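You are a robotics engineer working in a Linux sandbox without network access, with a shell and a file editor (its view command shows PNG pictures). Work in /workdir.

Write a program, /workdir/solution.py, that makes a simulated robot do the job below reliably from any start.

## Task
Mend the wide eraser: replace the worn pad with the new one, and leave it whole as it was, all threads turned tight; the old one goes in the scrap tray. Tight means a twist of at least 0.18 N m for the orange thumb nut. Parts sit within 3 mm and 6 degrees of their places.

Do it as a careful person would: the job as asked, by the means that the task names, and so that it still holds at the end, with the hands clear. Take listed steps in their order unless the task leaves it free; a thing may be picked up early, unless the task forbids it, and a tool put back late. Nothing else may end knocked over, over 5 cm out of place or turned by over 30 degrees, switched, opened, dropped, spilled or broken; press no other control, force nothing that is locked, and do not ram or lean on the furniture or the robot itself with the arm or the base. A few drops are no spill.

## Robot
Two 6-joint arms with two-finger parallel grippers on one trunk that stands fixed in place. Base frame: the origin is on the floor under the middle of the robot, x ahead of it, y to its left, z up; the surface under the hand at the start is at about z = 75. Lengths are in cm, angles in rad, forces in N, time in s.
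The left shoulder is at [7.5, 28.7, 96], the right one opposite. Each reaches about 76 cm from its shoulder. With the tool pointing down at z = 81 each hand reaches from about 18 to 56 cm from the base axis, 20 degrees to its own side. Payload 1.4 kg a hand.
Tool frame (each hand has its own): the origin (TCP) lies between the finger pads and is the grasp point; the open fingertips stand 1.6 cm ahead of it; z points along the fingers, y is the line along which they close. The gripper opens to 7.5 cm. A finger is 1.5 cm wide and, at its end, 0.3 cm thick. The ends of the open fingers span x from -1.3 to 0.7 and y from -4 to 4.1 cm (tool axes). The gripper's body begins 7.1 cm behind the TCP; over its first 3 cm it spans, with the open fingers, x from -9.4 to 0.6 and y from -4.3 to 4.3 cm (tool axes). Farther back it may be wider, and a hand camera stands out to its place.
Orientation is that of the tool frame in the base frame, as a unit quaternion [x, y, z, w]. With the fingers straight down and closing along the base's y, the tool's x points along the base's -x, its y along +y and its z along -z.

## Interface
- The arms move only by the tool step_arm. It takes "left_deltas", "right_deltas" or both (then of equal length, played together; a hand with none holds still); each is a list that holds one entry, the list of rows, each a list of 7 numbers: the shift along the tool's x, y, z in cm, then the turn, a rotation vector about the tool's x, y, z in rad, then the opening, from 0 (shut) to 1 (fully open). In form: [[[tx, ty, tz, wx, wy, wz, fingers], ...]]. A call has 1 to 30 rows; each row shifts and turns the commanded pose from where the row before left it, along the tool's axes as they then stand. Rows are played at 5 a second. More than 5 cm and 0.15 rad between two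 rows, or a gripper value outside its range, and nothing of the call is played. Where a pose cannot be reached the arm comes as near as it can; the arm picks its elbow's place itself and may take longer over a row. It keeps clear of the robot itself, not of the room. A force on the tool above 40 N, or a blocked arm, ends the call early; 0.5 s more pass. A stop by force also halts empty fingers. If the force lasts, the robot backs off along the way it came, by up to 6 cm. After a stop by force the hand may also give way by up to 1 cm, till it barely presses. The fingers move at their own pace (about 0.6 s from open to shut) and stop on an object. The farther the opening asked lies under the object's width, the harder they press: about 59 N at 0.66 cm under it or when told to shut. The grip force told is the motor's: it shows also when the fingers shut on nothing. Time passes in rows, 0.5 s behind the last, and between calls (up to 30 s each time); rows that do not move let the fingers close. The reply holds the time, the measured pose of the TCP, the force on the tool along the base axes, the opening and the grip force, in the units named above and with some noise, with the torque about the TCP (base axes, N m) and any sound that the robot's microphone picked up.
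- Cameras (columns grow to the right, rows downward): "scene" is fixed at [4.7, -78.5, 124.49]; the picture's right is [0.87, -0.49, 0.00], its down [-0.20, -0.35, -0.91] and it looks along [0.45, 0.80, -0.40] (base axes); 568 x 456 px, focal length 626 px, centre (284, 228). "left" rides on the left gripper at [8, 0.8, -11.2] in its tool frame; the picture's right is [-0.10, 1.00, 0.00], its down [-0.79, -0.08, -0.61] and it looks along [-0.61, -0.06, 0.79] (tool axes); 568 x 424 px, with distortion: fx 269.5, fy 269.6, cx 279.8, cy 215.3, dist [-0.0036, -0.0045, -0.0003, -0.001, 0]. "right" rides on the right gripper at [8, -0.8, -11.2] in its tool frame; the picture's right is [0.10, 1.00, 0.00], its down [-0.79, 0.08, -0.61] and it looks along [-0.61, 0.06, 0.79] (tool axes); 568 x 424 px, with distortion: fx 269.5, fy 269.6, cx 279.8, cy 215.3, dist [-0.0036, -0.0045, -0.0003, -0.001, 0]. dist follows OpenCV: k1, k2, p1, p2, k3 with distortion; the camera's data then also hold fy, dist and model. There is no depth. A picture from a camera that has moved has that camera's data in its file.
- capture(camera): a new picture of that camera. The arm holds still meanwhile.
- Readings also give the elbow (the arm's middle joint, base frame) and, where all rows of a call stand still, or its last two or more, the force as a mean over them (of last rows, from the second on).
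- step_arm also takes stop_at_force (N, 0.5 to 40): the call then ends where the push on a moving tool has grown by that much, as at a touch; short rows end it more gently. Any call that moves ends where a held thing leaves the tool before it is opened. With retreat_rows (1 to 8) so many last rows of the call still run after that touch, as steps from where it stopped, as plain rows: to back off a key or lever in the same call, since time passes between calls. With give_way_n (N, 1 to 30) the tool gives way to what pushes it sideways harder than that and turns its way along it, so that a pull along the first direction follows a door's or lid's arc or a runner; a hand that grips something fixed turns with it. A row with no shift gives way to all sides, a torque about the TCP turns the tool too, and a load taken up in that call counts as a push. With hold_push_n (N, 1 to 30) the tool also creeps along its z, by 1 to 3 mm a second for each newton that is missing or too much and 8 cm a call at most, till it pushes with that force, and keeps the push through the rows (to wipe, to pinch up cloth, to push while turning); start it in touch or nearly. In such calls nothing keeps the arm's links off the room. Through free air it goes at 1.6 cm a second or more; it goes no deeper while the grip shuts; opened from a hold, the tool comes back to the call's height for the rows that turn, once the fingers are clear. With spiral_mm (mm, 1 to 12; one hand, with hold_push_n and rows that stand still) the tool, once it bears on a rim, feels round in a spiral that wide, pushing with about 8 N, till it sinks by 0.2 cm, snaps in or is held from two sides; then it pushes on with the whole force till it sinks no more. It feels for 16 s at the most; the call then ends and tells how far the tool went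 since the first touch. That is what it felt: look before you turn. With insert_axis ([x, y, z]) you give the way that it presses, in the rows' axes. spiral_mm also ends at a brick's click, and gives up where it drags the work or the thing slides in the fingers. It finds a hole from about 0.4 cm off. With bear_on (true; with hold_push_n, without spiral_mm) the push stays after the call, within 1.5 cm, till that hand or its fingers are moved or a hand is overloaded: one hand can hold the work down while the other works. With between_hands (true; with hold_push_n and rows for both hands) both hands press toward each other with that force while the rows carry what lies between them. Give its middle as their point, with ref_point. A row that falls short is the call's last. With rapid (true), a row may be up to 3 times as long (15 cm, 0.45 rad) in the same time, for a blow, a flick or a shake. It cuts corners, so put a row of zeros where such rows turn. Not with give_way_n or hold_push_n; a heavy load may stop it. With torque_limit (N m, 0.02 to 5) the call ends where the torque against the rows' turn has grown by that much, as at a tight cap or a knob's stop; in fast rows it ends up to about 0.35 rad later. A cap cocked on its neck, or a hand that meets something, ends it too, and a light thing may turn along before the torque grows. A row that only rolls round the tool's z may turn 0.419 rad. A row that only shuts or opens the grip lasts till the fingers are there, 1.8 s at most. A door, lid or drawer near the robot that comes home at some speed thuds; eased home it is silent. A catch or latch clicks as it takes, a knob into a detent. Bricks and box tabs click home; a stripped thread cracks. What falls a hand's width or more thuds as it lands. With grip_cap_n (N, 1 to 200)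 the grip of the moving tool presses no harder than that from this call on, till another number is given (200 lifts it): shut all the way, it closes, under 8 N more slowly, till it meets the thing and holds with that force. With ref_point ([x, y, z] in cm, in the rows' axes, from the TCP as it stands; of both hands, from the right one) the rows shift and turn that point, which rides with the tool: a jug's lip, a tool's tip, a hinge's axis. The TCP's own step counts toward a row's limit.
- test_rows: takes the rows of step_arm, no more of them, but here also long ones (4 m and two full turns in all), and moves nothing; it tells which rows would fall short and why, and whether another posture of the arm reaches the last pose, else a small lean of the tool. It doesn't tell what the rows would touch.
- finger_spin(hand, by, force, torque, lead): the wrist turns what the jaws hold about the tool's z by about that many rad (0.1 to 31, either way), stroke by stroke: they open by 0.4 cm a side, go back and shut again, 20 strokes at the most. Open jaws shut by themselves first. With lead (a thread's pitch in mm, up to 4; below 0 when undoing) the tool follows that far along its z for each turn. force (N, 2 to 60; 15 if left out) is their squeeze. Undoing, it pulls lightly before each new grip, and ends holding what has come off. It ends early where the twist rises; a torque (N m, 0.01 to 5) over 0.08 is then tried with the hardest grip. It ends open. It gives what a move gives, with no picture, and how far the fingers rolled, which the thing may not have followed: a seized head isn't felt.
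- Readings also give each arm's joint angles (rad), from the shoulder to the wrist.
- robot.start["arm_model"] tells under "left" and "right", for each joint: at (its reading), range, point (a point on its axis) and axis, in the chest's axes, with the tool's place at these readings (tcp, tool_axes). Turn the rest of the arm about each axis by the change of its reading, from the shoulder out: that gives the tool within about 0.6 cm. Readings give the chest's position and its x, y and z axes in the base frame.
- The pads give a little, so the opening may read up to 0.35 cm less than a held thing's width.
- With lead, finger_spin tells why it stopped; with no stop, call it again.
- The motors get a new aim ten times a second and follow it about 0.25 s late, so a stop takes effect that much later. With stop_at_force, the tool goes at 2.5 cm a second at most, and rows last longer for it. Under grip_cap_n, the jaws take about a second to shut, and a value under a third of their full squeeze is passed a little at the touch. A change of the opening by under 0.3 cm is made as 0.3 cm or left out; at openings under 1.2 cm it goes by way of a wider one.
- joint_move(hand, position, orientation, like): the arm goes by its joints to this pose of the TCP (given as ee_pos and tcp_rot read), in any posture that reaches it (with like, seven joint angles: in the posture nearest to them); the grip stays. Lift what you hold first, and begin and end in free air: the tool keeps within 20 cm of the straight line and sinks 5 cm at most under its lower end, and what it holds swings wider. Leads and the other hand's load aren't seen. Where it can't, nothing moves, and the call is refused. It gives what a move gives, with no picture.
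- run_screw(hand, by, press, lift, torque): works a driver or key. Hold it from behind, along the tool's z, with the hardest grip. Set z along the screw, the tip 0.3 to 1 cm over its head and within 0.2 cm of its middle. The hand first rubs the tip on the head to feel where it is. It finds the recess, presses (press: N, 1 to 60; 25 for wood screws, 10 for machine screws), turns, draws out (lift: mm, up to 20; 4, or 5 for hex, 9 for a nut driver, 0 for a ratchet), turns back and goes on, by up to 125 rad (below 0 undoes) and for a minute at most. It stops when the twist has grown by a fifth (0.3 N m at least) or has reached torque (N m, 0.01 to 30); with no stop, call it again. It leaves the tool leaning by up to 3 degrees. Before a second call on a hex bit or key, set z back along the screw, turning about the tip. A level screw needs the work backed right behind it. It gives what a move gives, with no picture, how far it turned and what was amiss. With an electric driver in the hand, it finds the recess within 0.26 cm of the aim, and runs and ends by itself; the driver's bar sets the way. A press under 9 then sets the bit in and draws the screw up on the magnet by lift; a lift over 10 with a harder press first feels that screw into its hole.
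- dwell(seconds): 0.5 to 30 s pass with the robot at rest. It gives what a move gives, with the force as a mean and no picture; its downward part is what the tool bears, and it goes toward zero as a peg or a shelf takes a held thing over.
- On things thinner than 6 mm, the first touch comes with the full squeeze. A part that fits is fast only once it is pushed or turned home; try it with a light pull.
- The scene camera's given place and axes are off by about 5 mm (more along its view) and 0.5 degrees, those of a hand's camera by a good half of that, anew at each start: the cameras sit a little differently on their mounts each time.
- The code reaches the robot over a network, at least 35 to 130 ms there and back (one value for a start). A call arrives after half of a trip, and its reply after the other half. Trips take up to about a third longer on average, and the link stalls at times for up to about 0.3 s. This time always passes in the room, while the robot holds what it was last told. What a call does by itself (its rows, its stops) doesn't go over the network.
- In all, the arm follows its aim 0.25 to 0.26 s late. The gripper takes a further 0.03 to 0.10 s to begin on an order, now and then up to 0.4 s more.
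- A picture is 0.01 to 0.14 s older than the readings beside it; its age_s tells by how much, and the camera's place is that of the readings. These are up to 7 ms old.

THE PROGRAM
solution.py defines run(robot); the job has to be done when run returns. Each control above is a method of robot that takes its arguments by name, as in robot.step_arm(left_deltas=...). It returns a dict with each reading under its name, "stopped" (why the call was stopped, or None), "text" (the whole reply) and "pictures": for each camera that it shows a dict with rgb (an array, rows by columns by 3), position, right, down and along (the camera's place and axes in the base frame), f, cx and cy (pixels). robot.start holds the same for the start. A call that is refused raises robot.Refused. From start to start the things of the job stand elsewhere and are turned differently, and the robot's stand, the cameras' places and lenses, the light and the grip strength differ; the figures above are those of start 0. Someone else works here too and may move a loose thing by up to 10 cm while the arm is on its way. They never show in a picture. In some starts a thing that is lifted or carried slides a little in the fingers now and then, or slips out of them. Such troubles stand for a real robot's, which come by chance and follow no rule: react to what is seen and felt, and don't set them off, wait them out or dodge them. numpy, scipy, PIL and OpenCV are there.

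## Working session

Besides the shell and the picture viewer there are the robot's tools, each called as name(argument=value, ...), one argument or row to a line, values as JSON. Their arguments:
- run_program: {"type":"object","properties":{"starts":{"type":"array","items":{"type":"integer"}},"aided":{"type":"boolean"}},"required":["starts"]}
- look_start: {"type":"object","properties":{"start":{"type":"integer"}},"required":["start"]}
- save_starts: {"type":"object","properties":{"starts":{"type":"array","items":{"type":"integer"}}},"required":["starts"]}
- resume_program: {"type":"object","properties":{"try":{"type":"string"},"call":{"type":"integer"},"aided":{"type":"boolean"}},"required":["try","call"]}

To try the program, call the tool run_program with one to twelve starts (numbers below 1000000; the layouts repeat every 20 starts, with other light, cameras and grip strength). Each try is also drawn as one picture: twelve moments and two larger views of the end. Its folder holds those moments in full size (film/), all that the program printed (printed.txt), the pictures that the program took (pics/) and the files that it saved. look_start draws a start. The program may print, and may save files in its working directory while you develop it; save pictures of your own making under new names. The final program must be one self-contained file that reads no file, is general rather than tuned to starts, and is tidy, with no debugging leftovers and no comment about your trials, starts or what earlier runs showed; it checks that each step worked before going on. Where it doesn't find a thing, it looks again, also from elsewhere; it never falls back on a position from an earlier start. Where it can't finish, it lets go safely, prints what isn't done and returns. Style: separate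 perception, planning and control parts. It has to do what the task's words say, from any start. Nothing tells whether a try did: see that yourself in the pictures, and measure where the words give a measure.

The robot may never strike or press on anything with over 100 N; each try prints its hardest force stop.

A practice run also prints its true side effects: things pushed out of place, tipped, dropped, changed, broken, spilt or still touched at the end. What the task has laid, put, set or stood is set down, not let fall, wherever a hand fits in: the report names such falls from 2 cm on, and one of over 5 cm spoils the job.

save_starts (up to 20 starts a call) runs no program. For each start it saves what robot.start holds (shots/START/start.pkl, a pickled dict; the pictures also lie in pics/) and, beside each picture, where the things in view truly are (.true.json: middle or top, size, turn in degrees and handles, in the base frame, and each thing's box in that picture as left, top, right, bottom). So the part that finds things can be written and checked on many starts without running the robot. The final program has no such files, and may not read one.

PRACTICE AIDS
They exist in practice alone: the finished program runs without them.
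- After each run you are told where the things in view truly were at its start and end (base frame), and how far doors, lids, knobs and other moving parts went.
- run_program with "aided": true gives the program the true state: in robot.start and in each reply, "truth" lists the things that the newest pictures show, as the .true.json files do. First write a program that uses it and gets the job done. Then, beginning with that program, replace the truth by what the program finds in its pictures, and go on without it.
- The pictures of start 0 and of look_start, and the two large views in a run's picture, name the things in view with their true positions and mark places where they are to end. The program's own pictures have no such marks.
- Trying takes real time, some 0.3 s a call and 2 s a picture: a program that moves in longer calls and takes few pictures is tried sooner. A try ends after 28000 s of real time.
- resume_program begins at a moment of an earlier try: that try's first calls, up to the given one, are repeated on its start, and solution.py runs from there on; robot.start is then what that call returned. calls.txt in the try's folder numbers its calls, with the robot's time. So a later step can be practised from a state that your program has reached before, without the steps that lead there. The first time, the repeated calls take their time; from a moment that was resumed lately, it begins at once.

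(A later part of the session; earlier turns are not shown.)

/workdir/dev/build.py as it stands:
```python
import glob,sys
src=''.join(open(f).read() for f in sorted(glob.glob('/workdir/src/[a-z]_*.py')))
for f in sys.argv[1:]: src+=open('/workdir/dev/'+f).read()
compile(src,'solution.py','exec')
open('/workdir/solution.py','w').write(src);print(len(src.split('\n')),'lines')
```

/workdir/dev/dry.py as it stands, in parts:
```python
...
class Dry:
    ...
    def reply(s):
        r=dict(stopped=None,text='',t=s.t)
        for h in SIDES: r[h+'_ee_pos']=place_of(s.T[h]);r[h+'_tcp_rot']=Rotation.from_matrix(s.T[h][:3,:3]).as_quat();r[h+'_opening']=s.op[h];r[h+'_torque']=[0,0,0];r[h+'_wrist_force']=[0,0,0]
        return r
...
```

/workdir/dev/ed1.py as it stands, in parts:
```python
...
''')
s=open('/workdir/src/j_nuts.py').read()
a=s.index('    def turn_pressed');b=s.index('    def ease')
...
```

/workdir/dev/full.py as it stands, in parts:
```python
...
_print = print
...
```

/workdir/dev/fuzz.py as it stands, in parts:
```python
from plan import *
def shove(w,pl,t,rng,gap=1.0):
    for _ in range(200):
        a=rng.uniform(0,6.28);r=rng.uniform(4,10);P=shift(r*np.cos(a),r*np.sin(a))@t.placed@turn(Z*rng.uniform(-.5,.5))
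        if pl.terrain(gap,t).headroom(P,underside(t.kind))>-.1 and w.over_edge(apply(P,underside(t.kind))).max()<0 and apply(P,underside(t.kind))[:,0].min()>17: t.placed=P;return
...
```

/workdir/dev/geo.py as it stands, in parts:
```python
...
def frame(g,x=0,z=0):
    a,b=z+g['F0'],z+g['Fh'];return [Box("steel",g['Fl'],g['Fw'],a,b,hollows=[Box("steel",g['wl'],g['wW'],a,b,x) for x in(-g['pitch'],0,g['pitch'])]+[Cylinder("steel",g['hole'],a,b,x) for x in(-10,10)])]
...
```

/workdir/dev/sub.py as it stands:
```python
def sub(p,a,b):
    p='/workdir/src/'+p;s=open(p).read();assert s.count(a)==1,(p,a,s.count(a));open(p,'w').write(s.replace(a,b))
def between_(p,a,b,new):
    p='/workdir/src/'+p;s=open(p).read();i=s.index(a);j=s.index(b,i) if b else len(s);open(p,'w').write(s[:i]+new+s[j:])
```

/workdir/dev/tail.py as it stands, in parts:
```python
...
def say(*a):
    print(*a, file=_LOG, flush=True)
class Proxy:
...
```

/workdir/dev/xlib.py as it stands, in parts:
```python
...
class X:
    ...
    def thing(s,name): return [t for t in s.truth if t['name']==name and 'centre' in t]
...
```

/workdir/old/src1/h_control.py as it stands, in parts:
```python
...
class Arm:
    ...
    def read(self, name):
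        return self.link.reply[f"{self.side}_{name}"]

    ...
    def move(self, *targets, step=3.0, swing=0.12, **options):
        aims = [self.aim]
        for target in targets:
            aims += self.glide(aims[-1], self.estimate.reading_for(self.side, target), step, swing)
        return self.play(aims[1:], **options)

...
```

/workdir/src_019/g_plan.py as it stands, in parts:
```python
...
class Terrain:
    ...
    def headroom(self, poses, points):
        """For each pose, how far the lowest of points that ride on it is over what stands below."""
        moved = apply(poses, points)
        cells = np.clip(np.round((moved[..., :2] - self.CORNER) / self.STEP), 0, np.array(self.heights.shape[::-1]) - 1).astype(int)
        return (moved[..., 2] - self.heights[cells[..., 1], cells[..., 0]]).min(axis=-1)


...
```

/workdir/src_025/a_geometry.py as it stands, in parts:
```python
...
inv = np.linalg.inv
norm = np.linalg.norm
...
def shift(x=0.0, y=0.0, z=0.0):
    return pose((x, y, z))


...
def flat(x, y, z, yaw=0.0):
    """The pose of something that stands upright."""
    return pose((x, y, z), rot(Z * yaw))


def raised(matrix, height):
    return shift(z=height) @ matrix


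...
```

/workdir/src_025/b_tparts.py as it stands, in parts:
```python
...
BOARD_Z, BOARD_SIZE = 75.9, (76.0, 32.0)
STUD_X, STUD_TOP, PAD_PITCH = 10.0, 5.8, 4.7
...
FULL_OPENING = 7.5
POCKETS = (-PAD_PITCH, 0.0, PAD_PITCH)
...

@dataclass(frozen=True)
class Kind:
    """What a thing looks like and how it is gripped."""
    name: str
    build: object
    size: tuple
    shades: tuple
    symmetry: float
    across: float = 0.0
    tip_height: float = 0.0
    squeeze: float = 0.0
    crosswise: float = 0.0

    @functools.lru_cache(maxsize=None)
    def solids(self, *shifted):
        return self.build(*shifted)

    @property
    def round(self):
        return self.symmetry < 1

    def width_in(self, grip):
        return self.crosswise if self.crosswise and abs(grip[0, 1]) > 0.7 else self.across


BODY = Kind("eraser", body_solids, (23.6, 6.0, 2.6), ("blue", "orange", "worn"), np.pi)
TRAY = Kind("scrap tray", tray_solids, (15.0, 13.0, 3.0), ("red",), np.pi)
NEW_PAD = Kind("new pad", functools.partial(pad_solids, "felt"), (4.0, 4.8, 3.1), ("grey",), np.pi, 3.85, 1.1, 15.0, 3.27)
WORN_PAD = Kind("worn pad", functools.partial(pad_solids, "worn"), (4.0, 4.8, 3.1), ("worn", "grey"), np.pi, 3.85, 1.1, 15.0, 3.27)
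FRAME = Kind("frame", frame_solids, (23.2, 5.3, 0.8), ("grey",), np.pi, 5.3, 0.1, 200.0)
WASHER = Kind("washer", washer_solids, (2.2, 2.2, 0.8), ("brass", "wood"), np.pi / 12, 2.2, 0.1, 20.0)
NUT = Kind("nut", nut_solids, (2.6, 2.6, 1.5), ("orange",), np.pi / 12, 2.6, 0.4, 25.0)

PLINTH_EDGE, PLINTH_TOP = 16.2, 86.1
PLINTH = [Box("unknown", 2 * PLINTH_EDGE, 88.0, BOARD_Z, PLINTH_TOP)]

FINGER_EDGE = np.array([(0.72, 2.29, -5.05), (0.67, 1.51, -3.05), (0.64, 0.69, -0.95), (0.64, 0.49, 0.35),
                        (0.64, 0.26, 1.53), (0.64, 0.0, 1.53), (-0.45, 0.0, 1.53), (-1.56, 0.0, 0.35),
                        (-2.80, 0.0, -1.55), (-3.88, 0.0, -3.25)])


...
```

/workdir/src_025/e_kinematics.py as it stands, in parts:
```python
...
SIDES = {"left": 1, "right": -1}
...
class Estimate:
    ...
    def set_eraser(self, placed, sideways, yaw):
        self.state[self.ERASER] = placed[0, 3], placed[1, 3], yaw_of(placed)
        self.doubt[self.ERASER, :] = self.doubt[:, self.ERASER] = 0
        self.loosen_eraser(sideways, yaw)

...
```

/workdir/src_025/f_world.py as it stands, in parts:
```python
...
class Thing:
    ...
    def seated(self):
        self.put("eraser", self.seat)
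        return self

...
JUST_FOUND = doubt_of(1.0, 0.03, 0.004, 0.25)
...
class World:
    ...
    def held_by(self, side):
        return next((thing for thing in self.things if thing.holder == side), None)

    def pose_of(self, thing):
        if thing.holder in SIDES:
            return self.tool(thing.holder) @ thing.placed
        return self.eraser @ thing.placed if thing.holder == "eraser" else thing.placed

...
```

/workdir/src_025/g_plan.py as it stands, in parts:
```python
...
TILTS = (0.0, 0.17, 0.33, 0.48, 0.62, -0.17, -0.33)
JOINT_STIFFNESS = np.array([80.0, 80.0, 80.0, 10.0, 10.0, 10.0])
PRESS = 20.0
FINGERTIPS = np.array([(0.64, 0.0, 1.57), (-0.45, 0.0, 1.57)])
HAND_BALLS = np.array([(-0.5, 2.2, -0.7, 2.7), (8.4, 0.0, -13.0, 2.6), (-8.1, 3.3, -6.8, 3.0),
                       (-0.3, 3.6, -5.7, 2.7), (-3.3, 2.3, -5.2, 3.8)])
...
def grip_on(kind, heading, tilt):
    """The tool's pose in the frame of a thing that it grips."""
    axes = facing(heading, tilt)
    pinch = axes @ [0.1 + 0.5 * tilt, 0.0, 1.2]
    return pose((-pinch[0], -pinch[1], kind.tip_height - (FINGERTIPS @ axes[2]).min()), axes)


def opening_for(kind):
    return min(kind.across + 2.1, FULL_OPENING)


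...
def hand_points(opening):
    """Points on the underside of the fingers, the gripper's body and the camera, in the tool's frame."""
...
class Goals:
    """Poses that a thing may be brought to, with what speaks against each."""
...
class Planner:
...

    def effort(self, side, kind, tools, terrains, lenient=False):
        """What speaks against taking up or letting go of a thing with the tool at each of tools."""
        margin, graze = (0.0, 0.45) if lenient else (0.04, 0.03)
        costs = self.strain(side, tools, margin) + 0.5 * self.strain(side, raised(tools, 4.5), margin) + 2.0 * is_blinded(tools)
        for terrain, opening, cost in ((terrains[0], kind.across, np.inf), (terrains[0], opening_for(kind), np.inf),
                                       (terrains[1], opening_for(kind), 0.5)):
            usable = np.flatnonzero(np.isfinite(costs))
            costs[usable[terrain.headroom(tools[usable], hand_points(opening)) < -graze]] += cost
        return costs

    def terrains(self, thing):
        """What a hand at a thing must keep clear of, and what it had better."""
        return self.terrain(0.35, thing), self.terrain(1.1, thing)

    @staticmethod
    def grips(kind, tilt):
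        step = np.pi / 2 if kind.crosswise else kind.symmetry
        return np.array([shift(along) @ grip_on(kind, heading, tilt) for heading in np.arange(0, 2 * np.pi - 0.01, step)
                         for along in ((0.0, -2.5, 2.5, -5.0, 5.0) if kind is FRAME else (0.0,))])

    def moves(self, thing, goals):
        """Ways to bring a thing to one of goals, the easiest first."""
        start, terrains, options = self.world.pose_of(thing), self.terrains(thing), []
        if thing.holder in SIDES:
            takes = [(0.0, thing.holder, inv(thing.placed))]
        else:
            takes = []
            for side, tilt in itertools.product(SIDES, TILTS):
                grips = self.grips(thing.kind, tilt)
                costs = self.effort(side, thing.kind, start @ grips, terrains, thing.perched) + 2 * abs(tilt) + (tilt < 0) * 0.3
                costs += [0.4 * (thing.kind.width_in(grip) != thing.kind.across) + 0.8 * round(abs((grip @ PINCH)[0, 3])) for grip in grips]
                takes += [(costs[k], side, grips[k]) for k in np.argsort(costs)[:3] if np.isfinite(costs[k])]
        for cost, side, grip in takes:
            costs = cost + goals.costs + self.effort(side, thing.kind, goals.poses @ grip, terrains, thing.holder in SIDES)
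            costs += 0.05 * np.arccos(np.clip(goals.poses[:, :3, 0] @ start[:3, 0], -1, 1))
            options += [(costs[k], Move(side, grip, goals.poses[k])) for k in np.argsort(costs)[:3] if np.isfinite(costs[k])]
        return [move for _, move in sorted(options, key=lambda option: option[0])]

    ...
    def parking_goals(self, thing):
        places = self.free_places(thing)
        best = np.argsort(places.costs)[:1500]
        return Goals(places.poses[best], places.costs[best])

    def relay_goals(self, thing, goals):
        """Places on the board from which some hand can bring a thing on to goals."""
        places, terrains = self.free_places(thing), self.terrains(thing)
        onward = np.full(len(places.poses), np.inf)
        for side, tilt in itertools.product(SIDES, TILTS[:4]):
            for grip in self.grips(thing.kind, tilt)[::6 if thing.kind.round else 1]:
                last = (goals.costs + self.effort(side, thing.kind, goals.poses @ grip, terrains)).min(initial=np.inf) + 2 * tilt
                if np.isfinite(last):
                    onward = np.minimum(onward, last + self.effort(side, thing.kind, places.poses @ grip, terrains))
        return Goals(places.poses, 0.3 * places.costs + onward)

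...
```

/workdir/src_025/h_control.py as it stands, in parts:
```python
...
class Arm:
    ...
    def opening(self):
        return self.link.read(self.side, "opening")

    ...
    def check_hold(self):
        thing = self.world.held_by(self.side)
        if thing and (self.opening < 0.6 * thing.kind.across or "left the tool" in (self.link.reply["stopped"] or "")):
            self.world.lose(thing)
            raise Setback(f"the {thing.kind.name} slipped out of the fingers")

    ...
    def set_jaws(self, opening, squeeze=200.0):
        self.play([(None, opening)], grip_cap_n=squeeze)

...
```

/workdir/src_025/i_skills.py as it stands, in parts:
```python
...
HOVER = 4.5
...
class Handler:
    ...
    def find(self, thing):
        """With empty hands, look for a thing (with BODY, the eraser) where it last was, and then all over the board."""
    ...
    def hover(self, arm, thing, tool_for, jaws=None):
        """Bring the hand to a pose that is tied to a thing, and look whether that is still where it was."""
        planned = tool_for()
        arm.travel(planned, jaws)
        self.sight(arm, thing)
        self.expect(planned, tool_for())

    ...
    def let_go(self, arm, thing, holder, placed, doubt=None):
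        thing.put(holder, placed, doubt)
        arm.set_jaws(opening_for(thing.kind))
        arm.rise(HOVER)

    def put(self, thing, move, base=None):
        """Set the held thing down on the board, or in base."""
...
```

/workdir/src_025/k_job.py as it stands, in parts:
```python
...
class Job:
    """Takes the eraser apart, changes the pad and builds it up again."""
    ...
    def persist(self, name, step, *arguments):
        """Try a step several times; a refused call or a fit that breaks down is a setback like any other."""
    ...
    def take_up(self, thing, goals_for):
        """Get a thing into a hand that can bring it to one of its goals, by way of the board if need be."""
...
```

View /workdir/v/a.png

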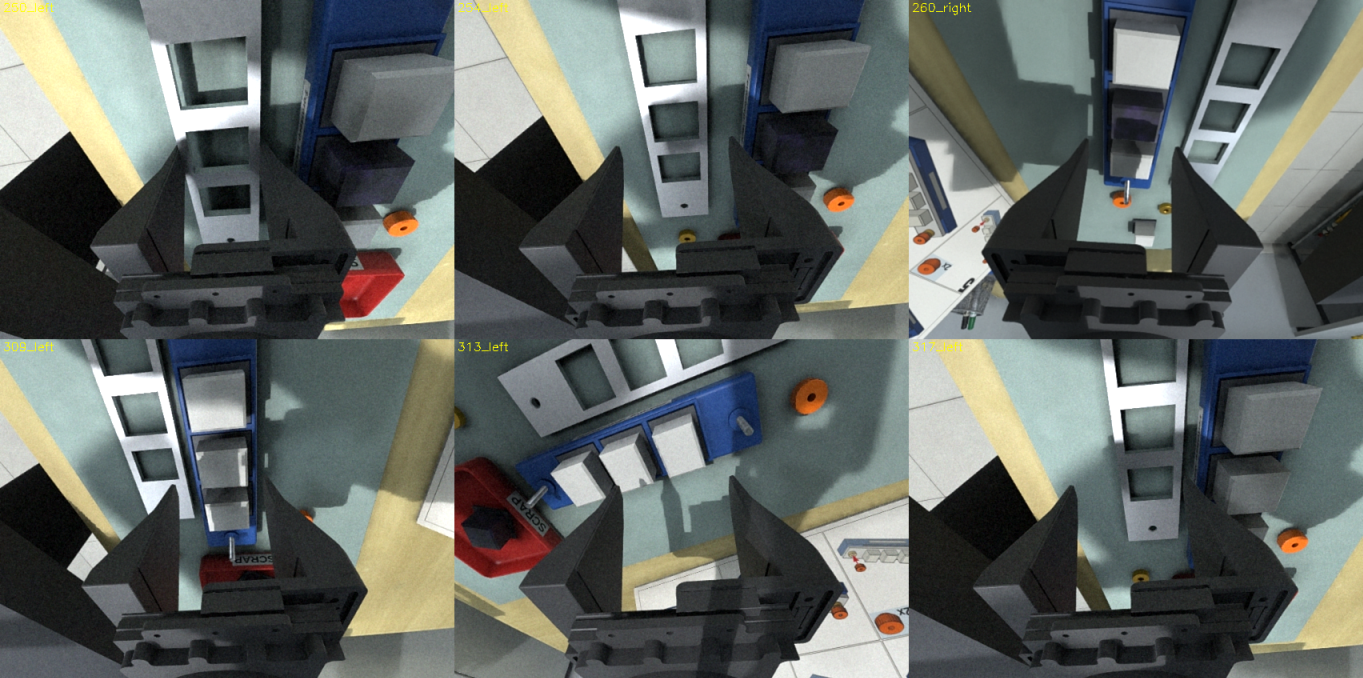

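```bash
cd /workdir/runs; for d in 01[6-9]_* 02[0-5]_*; do if ! grep -q "INJECT" $d/solution.py; then grep -H -E "slipped|not where|elsewhere|did not|does not|no hand|nowhere" $d/printed.txt | sort | uniq -c | cut -c1-170; fi; done; ls -d 0*_* | cut -c1-3 | uniq -c | tr '\n' ' '; nproc
```

```text
      1 016_start0/printed.txt:While trying to put the worn pad in the scrap tray: the scrap tray is not where it was.
      1 016_start0/printed.txt:While trying to seat the new pad: the new pad did not go into its seat.
      1 016_start0/printed.txt:While trying to seat the new pad: the new pad is not where it was.
      5 016_start0/printed.txt:While trying to seat the new pad: the new pad is nowhere to be seen.
      7 016_start1/printed.txt:While trying to put the worn pad in the scrap tray: the scrap tray is not where it was.
      6 016_start1/printed.txt:While trying to set down the worn pad: no hand can bring the worn pad to its place.
      7 016_start16/printed.txt:While trying to undo the first nut: no hand can turn the nut.
      6 016_start3/printed.txt:While trying to tighten the second nut: no hand can turn the nut.
      7 016_start9/printed.txt:While trying to put the worn pad in the scrap tray: the scrap tray is not where it was.
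      7 019_start0/printed.txt:While trying to put on the frame: no hand can bring the frame to its place.
      5 019_start1/printed.txt:While trying to put on the frame: no hand can bring the frame to its place.
      1 019_start1/printed.txt:While trying to put on the frame: the eraser is not where it was.
      7 019_start10/printed.txt:While trying to put the worn pad in the scrap tray: the frame is nowhere to be seen.
      1 019_start10/printed.txt:While trying to take off the frame: the fingers did not get the frame.
      6 019_start16/printed.txt:While trying to put on the first washer: the eraser is not where it was.
      1 019_start2/printed.txt:While trying to put on the frame: the eraser is not where it was.
      1 019_start9/printed.txt:While trying to undo the first nut: a thing lies elsewhere than was planned for.
      7 019_start9/printed.txt:While trying to undo the second nut: the eraser is not where it was.
      7 020_start1/printed.txt:While trying to put on the first washer: the washer is not where it was.
      7 020_start29/printed.txt:While trying to seat the new pad: the new pad is not where it was.
      1 020_start30/printed.txt:While trying to put the worn pad in the scrap tray: a thing lies elsewhere than was planned for.
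      1 020_start34/printed.txt:While trying to put on the first nut: a thing lies elsewhere than was planned for.
      6 020_start34/printed.txt:While trying to put on the first nut: the nut is not where it was.
      1 021_start1/printed.txt:While trying to put on the second washer: a thing lies elsewhere than was planned for.
      1 021_start29/printed.txt:While trying to seat the new pad: the new pad does not sit right.
      7 021_start35/printed.txt:While trying to take off the frame: no hand can bring the frame to its place.
      1 021_start39/printed.txt:While trying to put on the second washer: a thing lies elsewhere than was planned for.
      1 023_start41/printed.txt:While trying to take off the second washer: the washer slipped out of the fingers.
      1 023_start49/printed.txt:While trying to put on the second nut: a thing lies elsewhere than was planned for.
      1 023_start49/printed.txt:While trying to put on the second nut: the nut did not go into its seat.
      1 023_start49/printed.txt:While trying to seat the new pad: the new pad did not go into its seat.
      5 023_start55/printed.txt:While trying to take off the second washer: no hand can bring the washer to its place.
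      2 023_start55/printed.txt:While trying to take off the second washer: the washer slipped out of the fingers.
      1 024_start44/printed.txt:While trying to put on the first washer: the washer slipped out of the fingers.
      1 024_start46/printed.txt:While trying to seat the new pad: a thing lies elsewhere than was planned for.
      1 024_start47/printed.txt:While trying to put on the second nut: the nut is not where it was.
      1 024_start48/printed.txt:While trying to seat the new pad: a thing lies elsewhere than was planned for.
      1 024_start48/printed.txt:While trying to take off the frame: a thing lies elsewhere than was planned for.
      1 024_start50/printed.txt:While trying to put on the first washer: a thing lies elsewhere than was planned for.
      6 024_start50/printed.txt:While trying to put on the first washer: no hand can bring the washer to its place.
      1 024_start50/printed.txt:While trying to put the worn pad in the scrap tray: a thing lies elsewhere than was planned for.
      1 024_start50/printed.txt:While trying to put the worn pad in the scrap tray: the scrap tray is not where it was.
      1 025_start103/printed.txt:While trying to put on the frame: a thing lies elsewhere than was planned for.
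      6 025_start103/printed.txt:While trying to put on the frame: no hand can bring the frame to its place.
      1 025_start105/printed.txt:While trying to seat the new pad: a thing lies elsewhere than was planned for.
      1 025_start108/printed.txt:While trying to seat the new pad: a thing lies elsewhere than was planned for.
      1 025_start109/printed.txt:While trying to put on the first washer: a thing lies elsewhere than was planned for.
      1 002       1 003       1 004       1 005       1 006       1 007       1 008       4 009       3 010       4 011       1 012       4 013       4 014       4 015       6 016       4 018       8 019       8 020      10 021       6 022      12 023      12 024      10 025 2
```

```bash
cd /workdir/dev; sed -i 's/r=rng.uniform(4,10)/r=rng.uniform(2.5,10)/' fuzz.py; for s in 1 2 3; do timeout 550 ./py fuzz.py $s > /tmp/fz$s.txt 2>&1 & done; wait; cat /tmp/fz?.txt
```

```text
seed 1 122s
2 0 f NONE at [41.34 -0.61] rel [-1.94 -7.42]
2 1 w NONE at [ 23.65 -12.71] rel [ 4.25 -5.36]
seed 2 120s
seed 3 120s
```

```bash
cd /workdir/dev; cat sub.py; grep -n "opening_for\|\.across\|width_in\|\.effort(" ../src/*.py tail.py full.py dry.py | cut -c1-150; sed -n 1,60p ../src/a_geometry.py
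```

```text
def sub(p,a,b):
    p='/workdir/src/'+p;s=open(p).read();assert s.count(a)==1,(p,a,s.count(a));open(p,'w').write(s.replace(a,b))
def between_(p,a,b,new):
    p='/workdir/src/'+p;s=open(p).read();i=s.index(a);j=s.index(b,i) if b else len(s);open(p,'w').write(s[:i]+new+s[j:])
../src/b_tparts.py:70:    def width_in(self, grip):
../src/b_tparts.py:71:        return self.crosswise if self.crosswise and abs(grip[0, 1]) > 0.7 else self.across
../src/g_plan.py:38:def opening_for(kind):
../src/g_plan.py:39:    return min(kind.across + 2.1, FULL_OPENING)
../src/g_plan.py:216:        for terrain, opening, cost in ((terrains[0], kind.across, np.inf), (terrains[0], opening_for(kind), np.inf),
../src/g_plan.py:217:                                       (terrains[1], opening_for(kind), 0.5)):
../src/g_plan.py:241:                costs = self.effort(side, thing.kind, start @ grips, terrains, thing.perched) + 2 * abs(tilt) + (tilt < 0) * 0.3
../src/g_plan.py:242:                costs += [0.4 * (thing.kind.width_in(grip) != thing.kind.across) + 0.8 * round(abs((grip @ PINCH)[0, 3])) for gri
../src/g_plan.py:245:            costs = cost + goals.costs + self.effort(side, thing.kind, goals.poses @ grip, terrains, thing.holder in SIDES)
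../src/g_plan.py:288:                last = (goals.costs + self.effort(side, thing.kind, goals.poses @ grip, terrains)).min(initial=np.inf) + 2 * tilt
../src/g_plan.py:290:                    onward = np.minimum(onward, last + self.effort(side, thing.kind, places.poses @ grip, terrains))
../src/h_control.py:84:        if thing and (self.opening < 0.6 * thing.kind.across or "left the tool" in (self.link.reply["stopped"] or "")):
../src/i_skills.py:98:        self.hover(arm, thing, lambda: grip(HOVER), opening_for(kind))
../src/i_skills.py:102:        if not -0.45 < arm.opening - kind.width_in(move.grip) < 0.06:
../src/i_skills.py:103:            arm.set_jaws(opening_for(kind))
../src/i_skills.py:124:        arm.set_jaws(opening_for(thing.kind))
../src/j_nuts.py:78:            if self.arm.fell_short or abs(self.arm.opening - NUT.across) > 0.45:
../src/j_nuts.py:86:        if abs(self.arm.opening - NUT.across) > 0.45:
dry.py:16:            near=[t for t in w.things if t.holder and t.kind.across and norm(place_of(w.pose_of(t))+Z*.5-place_of(s.T[h]@PINCH))<4.5]
dry.py:18:            s.op[h]=max(7.5*r[6],t.kind.width_in(inv(w.pose_of(t))@s.T[h])-.1 if t else 0)
"""Mends the wide eraser.

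The thumb nuts, washers and frame come off and are laid on the board, the worn pad goes into the
scrap tray, the new pad takes its place, and the eraser is built up again with both nuts tight.
Things and hands are located by fitting the parts' outlines to the cameras' pictures.
"""
import copy
import functools
import itertools
import re
from dataclasses import dataclass

import cv2
import numpy as np
from scipy.optimize import linprog
from scipy.spatial import ConvexHull
from scipy.spatial.transform import Rotation

# ======================================================================================
# Geometry: poses are 4 x 4 matrices, lengths are in cm and angles in rad
# ======================================================================================

X, Y, Z = np.eye(3)
inv = np.linalg.inv
norm = np.linalg.norm


def unit(v):
    return v / np.maximum(norm(v, axis=-1, keepdims=True), 1e-12)


def dot(a, b):
    return (a * b).sum(axis=-1)


def wrap(angle, period=2 * np.pi):
    return (angle + period / 2) % period - period / 2


def rot(vector):
    return cv2.Rodrigues(np.asarray(vector, float))[0]


def rotvec(matrix):
    return Rotation.from_matrix(matrix[:3, :3]).as_rotvec()


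def pose(position=(0, 0, 0), rotation=None):
    matrix = np.eye(4)
    matrix[:3, 3] = position
    if rotation is not None:
        matrix[:3, :3] = rotation
    return matrix


def shift(x=0.0, y=0.0, z=0.0):
    return pose((x, y, z))


def turn(vector):
```

```bash
cd /workdir/dev; cat > ed2.py <<'E'
from sub import *
between_('b_tparts.py','@dataclass(frozen=True)\nclass Kind:','PLINTH_EDGE, PLINTH_TOP','''@dataclass(frozen=True)
class Hold:
    """How wide a thing is at a place where it can be pinched, and what speaks against that place."""
    width: float
    x: float = 0.0
    y: float = 0.0
    crosswise: bool = False
    cost: float = 0.0


@dataclass(frozen=True)
class Kind:
    """What a thing looks like and how it is gripped."""
    name: str
    build: object
    size: tuple
    shades: tuple
    symmetry: float
    holds: tuple = ()
    tip_height: float = 0.0
    squeeze: float = 0.0

    @functools.lru_cache(maxsize=None)
    def solids(self, *shifted):
        return self.build(*shifted)

    @property
    def round(self):
        return self.symmetry < 1

    def width_in(self, grip):
        """How wide the thing is between the fingers of a tool at grip."""
        return min(self.holds, key=lambda hold: (hold.crosswise != (abs(grip[0, 1]) > 0.7), abs(hold.y - grip[1, 3]))).width


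NUT_WIDTH = 2.6
PAD_HOLDS = (Hold(3.85), Hold(3.27, crosswise=True, cost=0.4))
BY_SIDES = tuple(Hold(5.3, x, cost=0.7 * abs(x)) for x in (0.0, -2.5, 2.5, -5.0, 5.0))
BY_RAIL = tuple(Hold(0.7, x, y, cost=5.0 + 0.3 * abs(x)) for x in POCKETS for y in (-2.33, 2.33))
BY_RUNG = tuple(Hold(1.35, x, crosswise=True, cost=7.0) for x in (-PAD_PITCH / 2, PAD_PITCH / 2))

BODY = Kind("eraser", body_solids, (23.6, 6.0, 2.6), ("blue", "orange", "worn"), np.pi)
TRAY = Kind("scrap tray", tray_solids, (15.0, 13.0, 3.0), ("red",), np.pi)
NEW_PAD = Kind("new pad", functools.partial(pad_solids, "felt"), (4.0, 4.8, 3.1), ("grey",), np.pi, PAD_HOLDS, 1.1, 15.0)
WORN_PAD = Kind("worn pad", functools.partial(pad_solids, "worn"), (4.0, 4.8, 3.1), ("worn", "grey"), np.pi, PAD_HOLDS, 1.1, 15.0)
FRAME = Kind("frame", frame_solids, (23.2, 5.3, 0.8), ("grey",), np.pi, BY_SIDES + BY_RAIL + BY_RUNG, 0.1, 200.0)
WASHER = Kind("washer", washer_solids, (2.2, 2.2, 0.8), ("brass", "wood"), np.pi / 12, (Hold(2.2),), 0.1, 20.0)
NUT = Kind("nut", nut_solids, (2.6, 2.6, 1.5), ("orange",), np.pi / 12, (Hold(NUT_WIDTH),), 0.4, 25.0)

''')
sub('g_plan.py','''def opening_for(kind):
    return min(kind.across + 2.1, FULL_OPENING)
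''','''def grips_at(kind, hold, tilt):
    headings = np.arange(0, 2 * np.pi - 0.01, kind.symmetry) + hold.crosswise * np.pi / 2
    return np.array([shift(hold.x, hold.y) @ grip_on(kind, heading, tilt) for heading in headings])
''')
sub('g_plan.py','PRESS = 20.0\n','PRESS = 20.0\nPLAY, LEAST_PLAY = 2.1, 1.1\n')
sub('g_plan.py','def effort(self, side, kind, tools, terrains, lenient=False):\n        """What speaks against taking up or letting go of a thing with','def effort(self, side, width, tools, terrains, lenient=False):\n        """What speaks against taking up or letting go of a thing so wide with')
between_('g_plan.py','        for terrain, opening, cost in ((terrains[0], kind.across','        return costs\n','''        for terrain, play, cost in ((terrains[0], 0.0, np.inf), (terrains[0], LEAST_PLAY, np.inf),
                                    (terrains[0], PLAY, 3.0), (terrains[1], PLAY, 0.5)):
            usable = np.flatnonzero(np.isfinite(costs))
            costs[usable[terrain.headroom(tools[usable], hand_points(width + play)) < -graze]] += cost
''')
between_('g_plan.py','    @staticmethod\n    def grips','            costs += 0.05 * np.arccos','''    def opening(self, thing, grip):
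        """How far to open the fingers round a thing; less where there is little room."""
        terrain, width = self.terrain(0.35, thing), thing.kind.width_in(grip)
        wide, narrow = (terrain.headroom(self.world.pose_of(thing) @ grip, hand_points(width + play)) for play in (PLAY, LEAST_PLAY))
        return width + (LEAST_PLAY if wide < min(narrow, 0.0) - 0.3 else PLAY)

    def takes(self, thing, terrains):
        """The best grips on a thing for each hand and tilt, as (cost, hand, grip)."""
        start = self.world.pose_of(thing)
        for side, tilt in itertools.product(SIDES, TILTS):
            options = []
            for hold in thing.kind.holds:
                grips = grips_at(thing.kind, hold, tilt)
                costs = self.effort(side, hold.width, start @ grips, terrains, thing.perched)
                costs += hold.cost + 2 * abs(tilt) + 0.3 * (tilt < 0)
                options += [(cost, side, grip) for cost, grip in zip(costs, grips) if np.isfinite(cost)]
            yield from sorted(options, key=lambda option: option[0])[:3]

    def moves(self, thing, goals):
        """Ways to bring a thing to one of goals, the easiest first."""
        start, terrains, held, options = self.world.pose_of(thing), self.terrains(thing), thing.holder in SIDES, []
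        for cost, side, grip in [(0.0, thing.holder, inv(thing.placed))] if held else self.takes(thing, terrains):
            costs = cost + goals.costs + self.effort(side, thing.kind.width_in(grip), goals.poses @ grip, terrains, held)
''')
between_('g_plan.py','        for side, tilt in itertools.product(SIDES, TILTS[:4]):','        return Goals(places.poses, 0.3','''        for side, tilt, hold in itertools.product(SIDES, TILTS[:4], thing.kind.holds):
            for grip in grips_at(thing.kind, hold, tilt)[::6 if thing.kind.round else 1]:
                last = (goals.costs + self.effort(side, hold.width, goals.poses @ grip, terrains)).min(initial=np.inf) + 2 * tilt
                if np.isfinite(last):
                    onward = np.minimum(onward, last + hold.cost + self.effort(side, hold.width, places.poses @ grip, terrains))
''')
sub('h_control.py','''        thing = self.world.held_by(self.side)
        if thing and (self.opening < 0.6 * thing.kind.across or "left the tool" in (self.link.reply["stopped"] or "")):
''','''        thing, gone = self.world.held_by(self.side), "left the tool" in (self.link.reply["stopped"] or "")
        if thing and (gone or self.opening < 0.7 * thing.kind.width_in(inv(thing.placed)) - 0.3):
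''')
sub('i_skills.py','''        self.hover(arm, thing, lambda: grip(HOVER), opening_for(kind))
''','''        opening = self.planner.opening(thing, move.grip)
        self.hover(arm, thing, lambda: grip(HOVER), opening)
''')
sub('i_skills.py','arm.set_jaws(opening_for(kind))','arm.set_jaws(opening)')
sub('i_skills.py','''        thing.put(holder, placed, doubt)
        arm.set_jaws(opening_for(thing.kind))
''','''        opening = self.planner.opening(thing, inv(thing.placed))
        thing.put(holder, placed, doubt)
        arm.set_jaws(opening)
''')
p='/workdir/src/j_nuts.py';s=open(p).read().replace('NUT.across','NUT_WIDTH');open(p,'w').write(s)
E
./py ed2.py; sed -i 's/t.kind.across and/t.kind.holds and/' dry.py; ./py plan.py 0 1 2 3 4 5 6 7 8 9 > /tmp/p1 & ./py plan.py 10 11 12 13 14 15 16 17 18 19; wait; cat /tmp/p1
```

```text
10 res1 [l 0.00 4.0] nL0.00 wL0.00 [l 0.48 2.4] nL0.33 wL0.33 fL0.00 oL0.62 pL0.00 fL0.00 wL0.33 nL0.33 wL0.00 nL0.00 4s
11 res1 [r 0.33 2.6] nR0.33 wR0.48 [r 0.00 4.0] nR0.00 wR0.00 fR0.00 oR0.00 pR0.00 fR0.00 wR0.00 nR0.00 wR0.48 nR0.33 3s
12 res1 [l 0.00 4.0] nL0.00 wL0.00 [r 0.00 4.0] nR0.00 wR0.00 fL0.00 oR0.17 pL0.00 fL0.00 wR0.00 nR0.00 wL0.00 nL0.00 4s
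13 res1 [l 0.00 4.0] nL0.00 wL0.00 [l 0.00 4.0] nR0.00 wL0.00 fL0.00 oR0.17 pL0.00 fL0.00 wL0.00 nR0.00 wL0.00 nL0.00 4s
14 res1 [l 0.00 4.0] nL0.00 wL0.00 [r 0.00 3.1] nL0.00 wR0.00 fR0.00 oR0.00 pL0.00 fR0.00 wR0.00 nL0.00 wL0.00 nL0.00 3s
15 res1 [r 0.00 4.0] nL0.00 wL0.00 [r 0.00 4.0] nR0.00 wR0.17 fR0.00 oR0.00 pL0.17 fR0.00 wR0.17 nR0.00 wL0.00 nL0.00 4s
16 res1 [l -0.33 2.1] nL0.17 wL0.17 [l 0.00 4.0] nL0.00 wL0.00 fL0.00 oL0.00 pL0.00 fL0.00 wL0.00 nL0.00 wL0.17 nL0.17 3s
17 res1 [l 0.00 4.0] nL0.00 wL0.00 [l 0.17 3.8] nL0.17 wL0.33 fL0.00 oL0.62 pL0.00 fL0.00 wL0.33 nL0.17 wL0.00 nL0.00 4s
18 res1 [l 0.00 4.0] nL0.00 wL0.00 [r 0.17 3.8] nR0.00 wL0.33 fL0.00 oR0.00 pL0.00 fL0.00 wL0.33 nR0.00 wL0.00 nL0.00 4s
19 res1 [l 0.00 4.0] nL0.00 wL0.00 [l 0.00 4.0] nL0.00 wL0.17 fL0.00 oL0.48 pL0.00 fL0.00 wL0.00 nL0.00 wL0.00 nL0.00 4s
0 res1 [l 0.17 3.8] nL0.00 wL0.00 [r 0.00 4.0] nR0.00 wR0.00 fR0.17 oR0.17 pL0.33 fR0.17 wR0.00 nR0.00 wL0.00 nL0.00 5s
1 res1 [r 0.00 4.0] nR0.00 wL0.00 [r 0.00 3.4] nR0.00 wR0.00 fR0.00 oR0.00 pL0.00 fR0.00 wR0.00 nR0.00 wL0.00 nR0.00 3s
2 res1 [l 0.00 4.0] nL0.00 wL0.00 [l 0.17 3.8] nL0.17 wL0.17 fL0.00 oL0.48 pL0.00 fL0.00 wL0.17 nL0.00 wL0.00 nL0.00 4s
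3 res1 [l 0.00 4.0] nL0.00 wL0.00 [r 0.00 4.0] nR0.00 wR0.00 fL0.00 oR0.17 pL0.00 fL0.00 wR0.00 nR0.00 wL0.00 nL0.00 4s
4 res1 [l 0.00 4.0] nL0.00 wL0.00 [r 0.00 4.0] nR0.00 wR0.00 fL0.00 oR0.33 pL0.00 fL0.00 wR0.00 nR0.00 wL0.00 nL0.00 4s
5 res1 [l 0.00 4.0] nL0.00 wL0.00 [r 0.00 4.0] nR0.00 wR0.00 fR0.17 oR0.00 pR0.00 fR0.17 wR0.00 nR0.00 wL0.00 nL0.00 4s
6 res1 [l 0.00 4.0] nL0.00 wL0.00 [r 0.00 4.0] nR0.00 wR0.00 fL0.00 oR0.33 pL0.00 fL0.00 wR0.00 nR0.00 wL0.00 nL0.00 4s
7 res1 [l 0.00 4.0] nL0.00 wL0.00 [l 0.00 2.5] nR0.00 wL0.00 fR0.17 oR0.17 pL0.17 fR0.17 wL0.00 nR0.00 wL0.00 nL0.00 4s
8 res1 [l 0.17 3.8] nL0.17 wL0.00 [r 0.00 4.0] nR0.00 wR0.00 fR0.00 oR0.00 pL0.48 fR0.00 wR0.00 nR0.00 wL0.00 nL0.00 4s
9 res1 [l 0.62 2.2] nL0.48 wR0.48 [r 0.00 4.0] nR0.00 wR0.00 fR0.17 oR0.17 relayL0.48 pR0.33 fR0.17 wR0.00 nR0.00 wR0.48 nL0.48 3s
```

```bash
cd /workdir/dev; cat > rail.py <<'E'


def run(robot):
    pics = {}; T = []
    for c in ('left', 'right', 'scene'):
        r = robot.capture(camera=c); pics[c] = r['pictures'][c]
        T += [t for t in r.get('truth', []) if 'centre' in t and not any(t['name'] == u['name'] and t['centre'] == u['centre'] for u in T)]
    class Start:
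        def __getattr__(s, n): return {**r, 'pictures': pics} if n == 'start' else getattr(robot, n)
    job = Job(Proxy(Start())); w = job.world
    def P(n): return [flat(*t['centre'][:2], BOARD_Z, np.radians(t['yaw'])) for t in T if t['name'] == n]
    say([(t['name'], t['centre']) for t in T])
    try:
        w.estimate.set_eraser(P('wide eraser body')[0], 1.0, .05); w.eraser_known = True
        w.board = P('mending board')[0]; w.tray.put('board', P('scrap tray')[0], JUST_FOUND); w.new_pad.seated()
        w.worn_pad.put('board', raised(P('worn pad')[0], .4), JUST_FOUND); w.frame.put('board', P('pad frame')[0], JUST_FOUND)
        for ts, n in ((w.nuts, 'orange thumb nut'), (w.washers, 'thick brass washer')):
            for t, p in zip(ts, P(n) * 2): t.put('board', p, JUST_FOUND)
        job.handler.find(BODY); job.handler.find(w.frame)
        job.persist('put on the frame', job.seat, w.frame)
        job.persist('take off the frame', job.park, w.frame)
        every = FRAME.holds
        for holds in (BY_RUNG, BY_RAIL[:2], BY_RUNG):
            object.__setattr__(FRAME, 'holds', holds)
            def goals(t):
                g = job.planner.parking_goals(t); return Goals(g.poses, g.costs + 1.0 * (norm(g.poses[:, :2, 3] - w.pose_of(t)[:2, 3], axis=1) < 3))
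            job.persist('relay', lambda: job.handler.put(w.frame, job.take_up(w.frame, goals)))
        object.__setattr__(FRAME, 'holds', every)
        job.persist('put on the frame', job.seat, w.frame)
        Planner.opening = lambda s, t, g: t.kind.width_in(g) + LEAST_PLAY
        for t in w.washers + w.nuts[:1]: job.persist('narrow', job.seat, t)
    except Exception: say(traceback.format_exc()); _print(traceback.format_exc()[-400:])
E
./py build.py tail.py full.py rail.py; sed -i 's/def shove(w,pl,t,rng,gap=1.0)/def shove(w,pl,t,rng,gap=float(sys.argv[2]) if len(sys.argv)>2 else 1.0)/' fuzz.py; (for s in 2 4 5 6; do ./py fuzz.py $s 0.3; done > /tmp/fz1.txt 2>&1 &)
```

```text
2430 lines
```

resume_program(
  try="025_start103",
  call=271,
  aided=true,
)

```text
start 103: the program crashed; ended at 491 s after 3 calls; force stops 0; side effects: none; picture: runs/026_start103/film.png
truly, at the start (base frame, cm): wide eraser body middle [40.1, 4.0, 78.8], turned -111.0 degrees; outer felt pad middle [41.7, 8.4, 79.6], turned -111.0 degrees; new pad middle [44.2, 28.7, 77.4], turned 165.0 degrees; outer felt pad middle [38.4, -0.4, 79.6], turned -111.0 degrees; pad frame middle [40.1, 4.0, 78.9], turned -111.0 degrees; thick brass washer middle [43.6, 13.3, 79.7], turned -111.0 degrees; thick brass washer middle [36.5, -5.3, 79.7], turned -111.0 degrees; orange thumb nut middle [43.6, 13.3, 80.8], turned -111.0 degrees; orange thumb nut middle [36.5, -5.3, 80.8], turned -111.0 degrees; worn pad middle [40.1, 4.0, 79.6], turned -111.0 degrees; scrap tray top [35.9, -17.6, 76.3], turned 160.0 degrees; scrap tray middle [35.9, -17.6, 77.4], turned 160.0 degrees; mending board middle [39.6, 1.1, 75.4], turned -103.0 degrees
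truly, at the end (base frame, cm): wide eraser body middle [40.2, 3.9, 78.8], turned -108.0 degrees; outer felt pad middle [41.6, 8.4, 79.6], turned -108.0 degrees; new pad middle [40.2, 3.9, 79.6], turned 72.0 degrees; outer felt pad middle [38.7, -0.6, 79.6], turned -108.0 degrees; pad frame middle [34.9, 9.4, 76.3], turned -108.0 degrees; thick brass washer middle [39.7, 23.3, 76.3], turned -168.0 degrees; thick brass washer middle [27.3, -7.7, 76.3], turned -78.0 degrees; orange thumb nut middle [45.1, -7.7, 76.6], turned -19.0 degrees; worn pad middle [36.3, -17.3, 77.8], turned -140.0 degrees; scrap tray top [35.9, -17.6, 76.3], turned 160.0 degrees; mending board middle [39.6, 1.1, 75.4], turned -103.0 degrees; scrap tray middle [35.9, -17.6, 77.4], turned 160.0 degrees; eraser leaflet middle [71.5, 4.3, 88.3], turned -99.0 degrees
Traceback (most recent call last):
  File "solution.py", line 2407, in run
    job = Job(Proxy(Start())); w = job.world
  File "solution.py", line 2145, in __init__
    self.world = World(Link(robot))
                 ~~~~~^^^^^^^^^^^^^
  File "solution.py", line 1037, in __init__
    self.estimate.tie_to_reading(side, link.reading(side))
                                       ~~~~~~~~~~~~^^^^^^
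  File "solution.py", line 965, in reading
    return pose(self.read(side, "ee_pos"), Rotation.from_quat(self.read(side, "tcp_rot")).as_matrix())
                ~~~~~~~~~^^^^^^^^^^^^^^^^
  File "solution.py", line 962, in read
    return self.reply[f"{side}_{name}"]
           ~~~~~~~~~~^^^^^^^^^^^^^^^^^^
KeyError: 'left_ee_pos'
```

```bash
cd /workdir/dev; sed -i "s/return {\*\*r, 'pictures': pics}/return {**robot.start, 'pictures': pics}/" rail.py; ./py build.py tail.py full.py rail.py; cat /tmp/fz1.txt
```

```text
2430 lines
2 1 w NONE at [ 23.65 -12.71] rel [ 4.25 -5.36]
seed 2 103s
4 12 w NONE at [ 51.99 -11.82] rel [14.71  5.46]
4 13 w NONE at [39.37 -8.88] rel [18.18  1.08]
seed 4 104s
5 6 w NONE at [37.68 -5.73] rel [13.41  3.58]
seed 5 98s
seed 6 98s
```

resume_program(
  try="025_start103",
  call=271,
  aided=true,
)

```text
start 103: the program ran to its end; ended at 808 s after 225 calls; force stops 0; side effects: none; picture: runs/027_start103/film.png
truly, at the start (base frame, cm): wide eraser body middle [40.1, 4.0, 78.8], turned -111.0 degrees; outer felt pad middle [41.7, 8.4, 79.6], turned -111.0 degrees; new pad middle [44.2, 28.7, 77.4], turned 165.0 degrees; outer felt pad middle [38.4, -0.4, 79.6], turned -111.0 degrees; pad frame middle [40.1, 4.0, 78.9], turned -111.0 degrees; thick brass washer middle [43.6, 13.3, 79.7], turned -111.0 degrees; thick brass washer middle [36.5, -5.3, 79.7], turned -111.0 degrees; orange thumb nut middle [43.6, 13.3, 80.8], turned -111.0 degrees; orange thumb nut middle [36.5, -5.3, 80.8], turned -111.0 degrees; worn pad middle [40.1, 4.0, 79.6], turned -111.0 degrees; scrap tray top [35.9, -17.6, 76.3], turned 160.0 degrees; scrap tray middle [35.9, -17.6, 77.4], turned 160.0 degrees; mending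 board middle [39.6, 1.1, 75.4], turned -103.0 degrees
truly, at the end (base frame, cm): wide eraser body middle [40.0, 4.0, 78.8], turned -108.0 degrees; outer felt pad middle [41.5, 8.5, 79.6], turned -108.0 degrees; new pad middle [40.1, 4.0, 79.6], turned 72.0 degrees; outer felt pad middle [38.6, -0.5, 79.6], turned -108.0 degrees; pad frame middle [40.0, 4.0, 78.9], turned -109.0 degrees; thick brass washer middle [43.2, 13.5, 79.7], turned -125.0 degrees; thick brass washer middle [36.8, -5.5, 79.7], turned -117.0 degrees; orange thumb nut middle [43.2, 13.5, 81.4], turned -10.0 degrees; orange thumb nut middle [45.1, -7.7, 76.6], turned -19.0 degrees; worn pad middle [36.3, -17.3, 77.8], turned -140.0 degrees; scrap tray top [35.9, -17.6, 76.3], turned 160.0 degrees; mending board middle [39.6, 1.1, 75.4], turned -103.0 degrees; eraser leaflet middle [71.5, 4.3, 88.3], turned -99.0 degrees; scrap tray middle [35.9, -17.6, 77.4], turned 160.0 degrees
While trying to narrow: no hand can bring the nut to its place.
```

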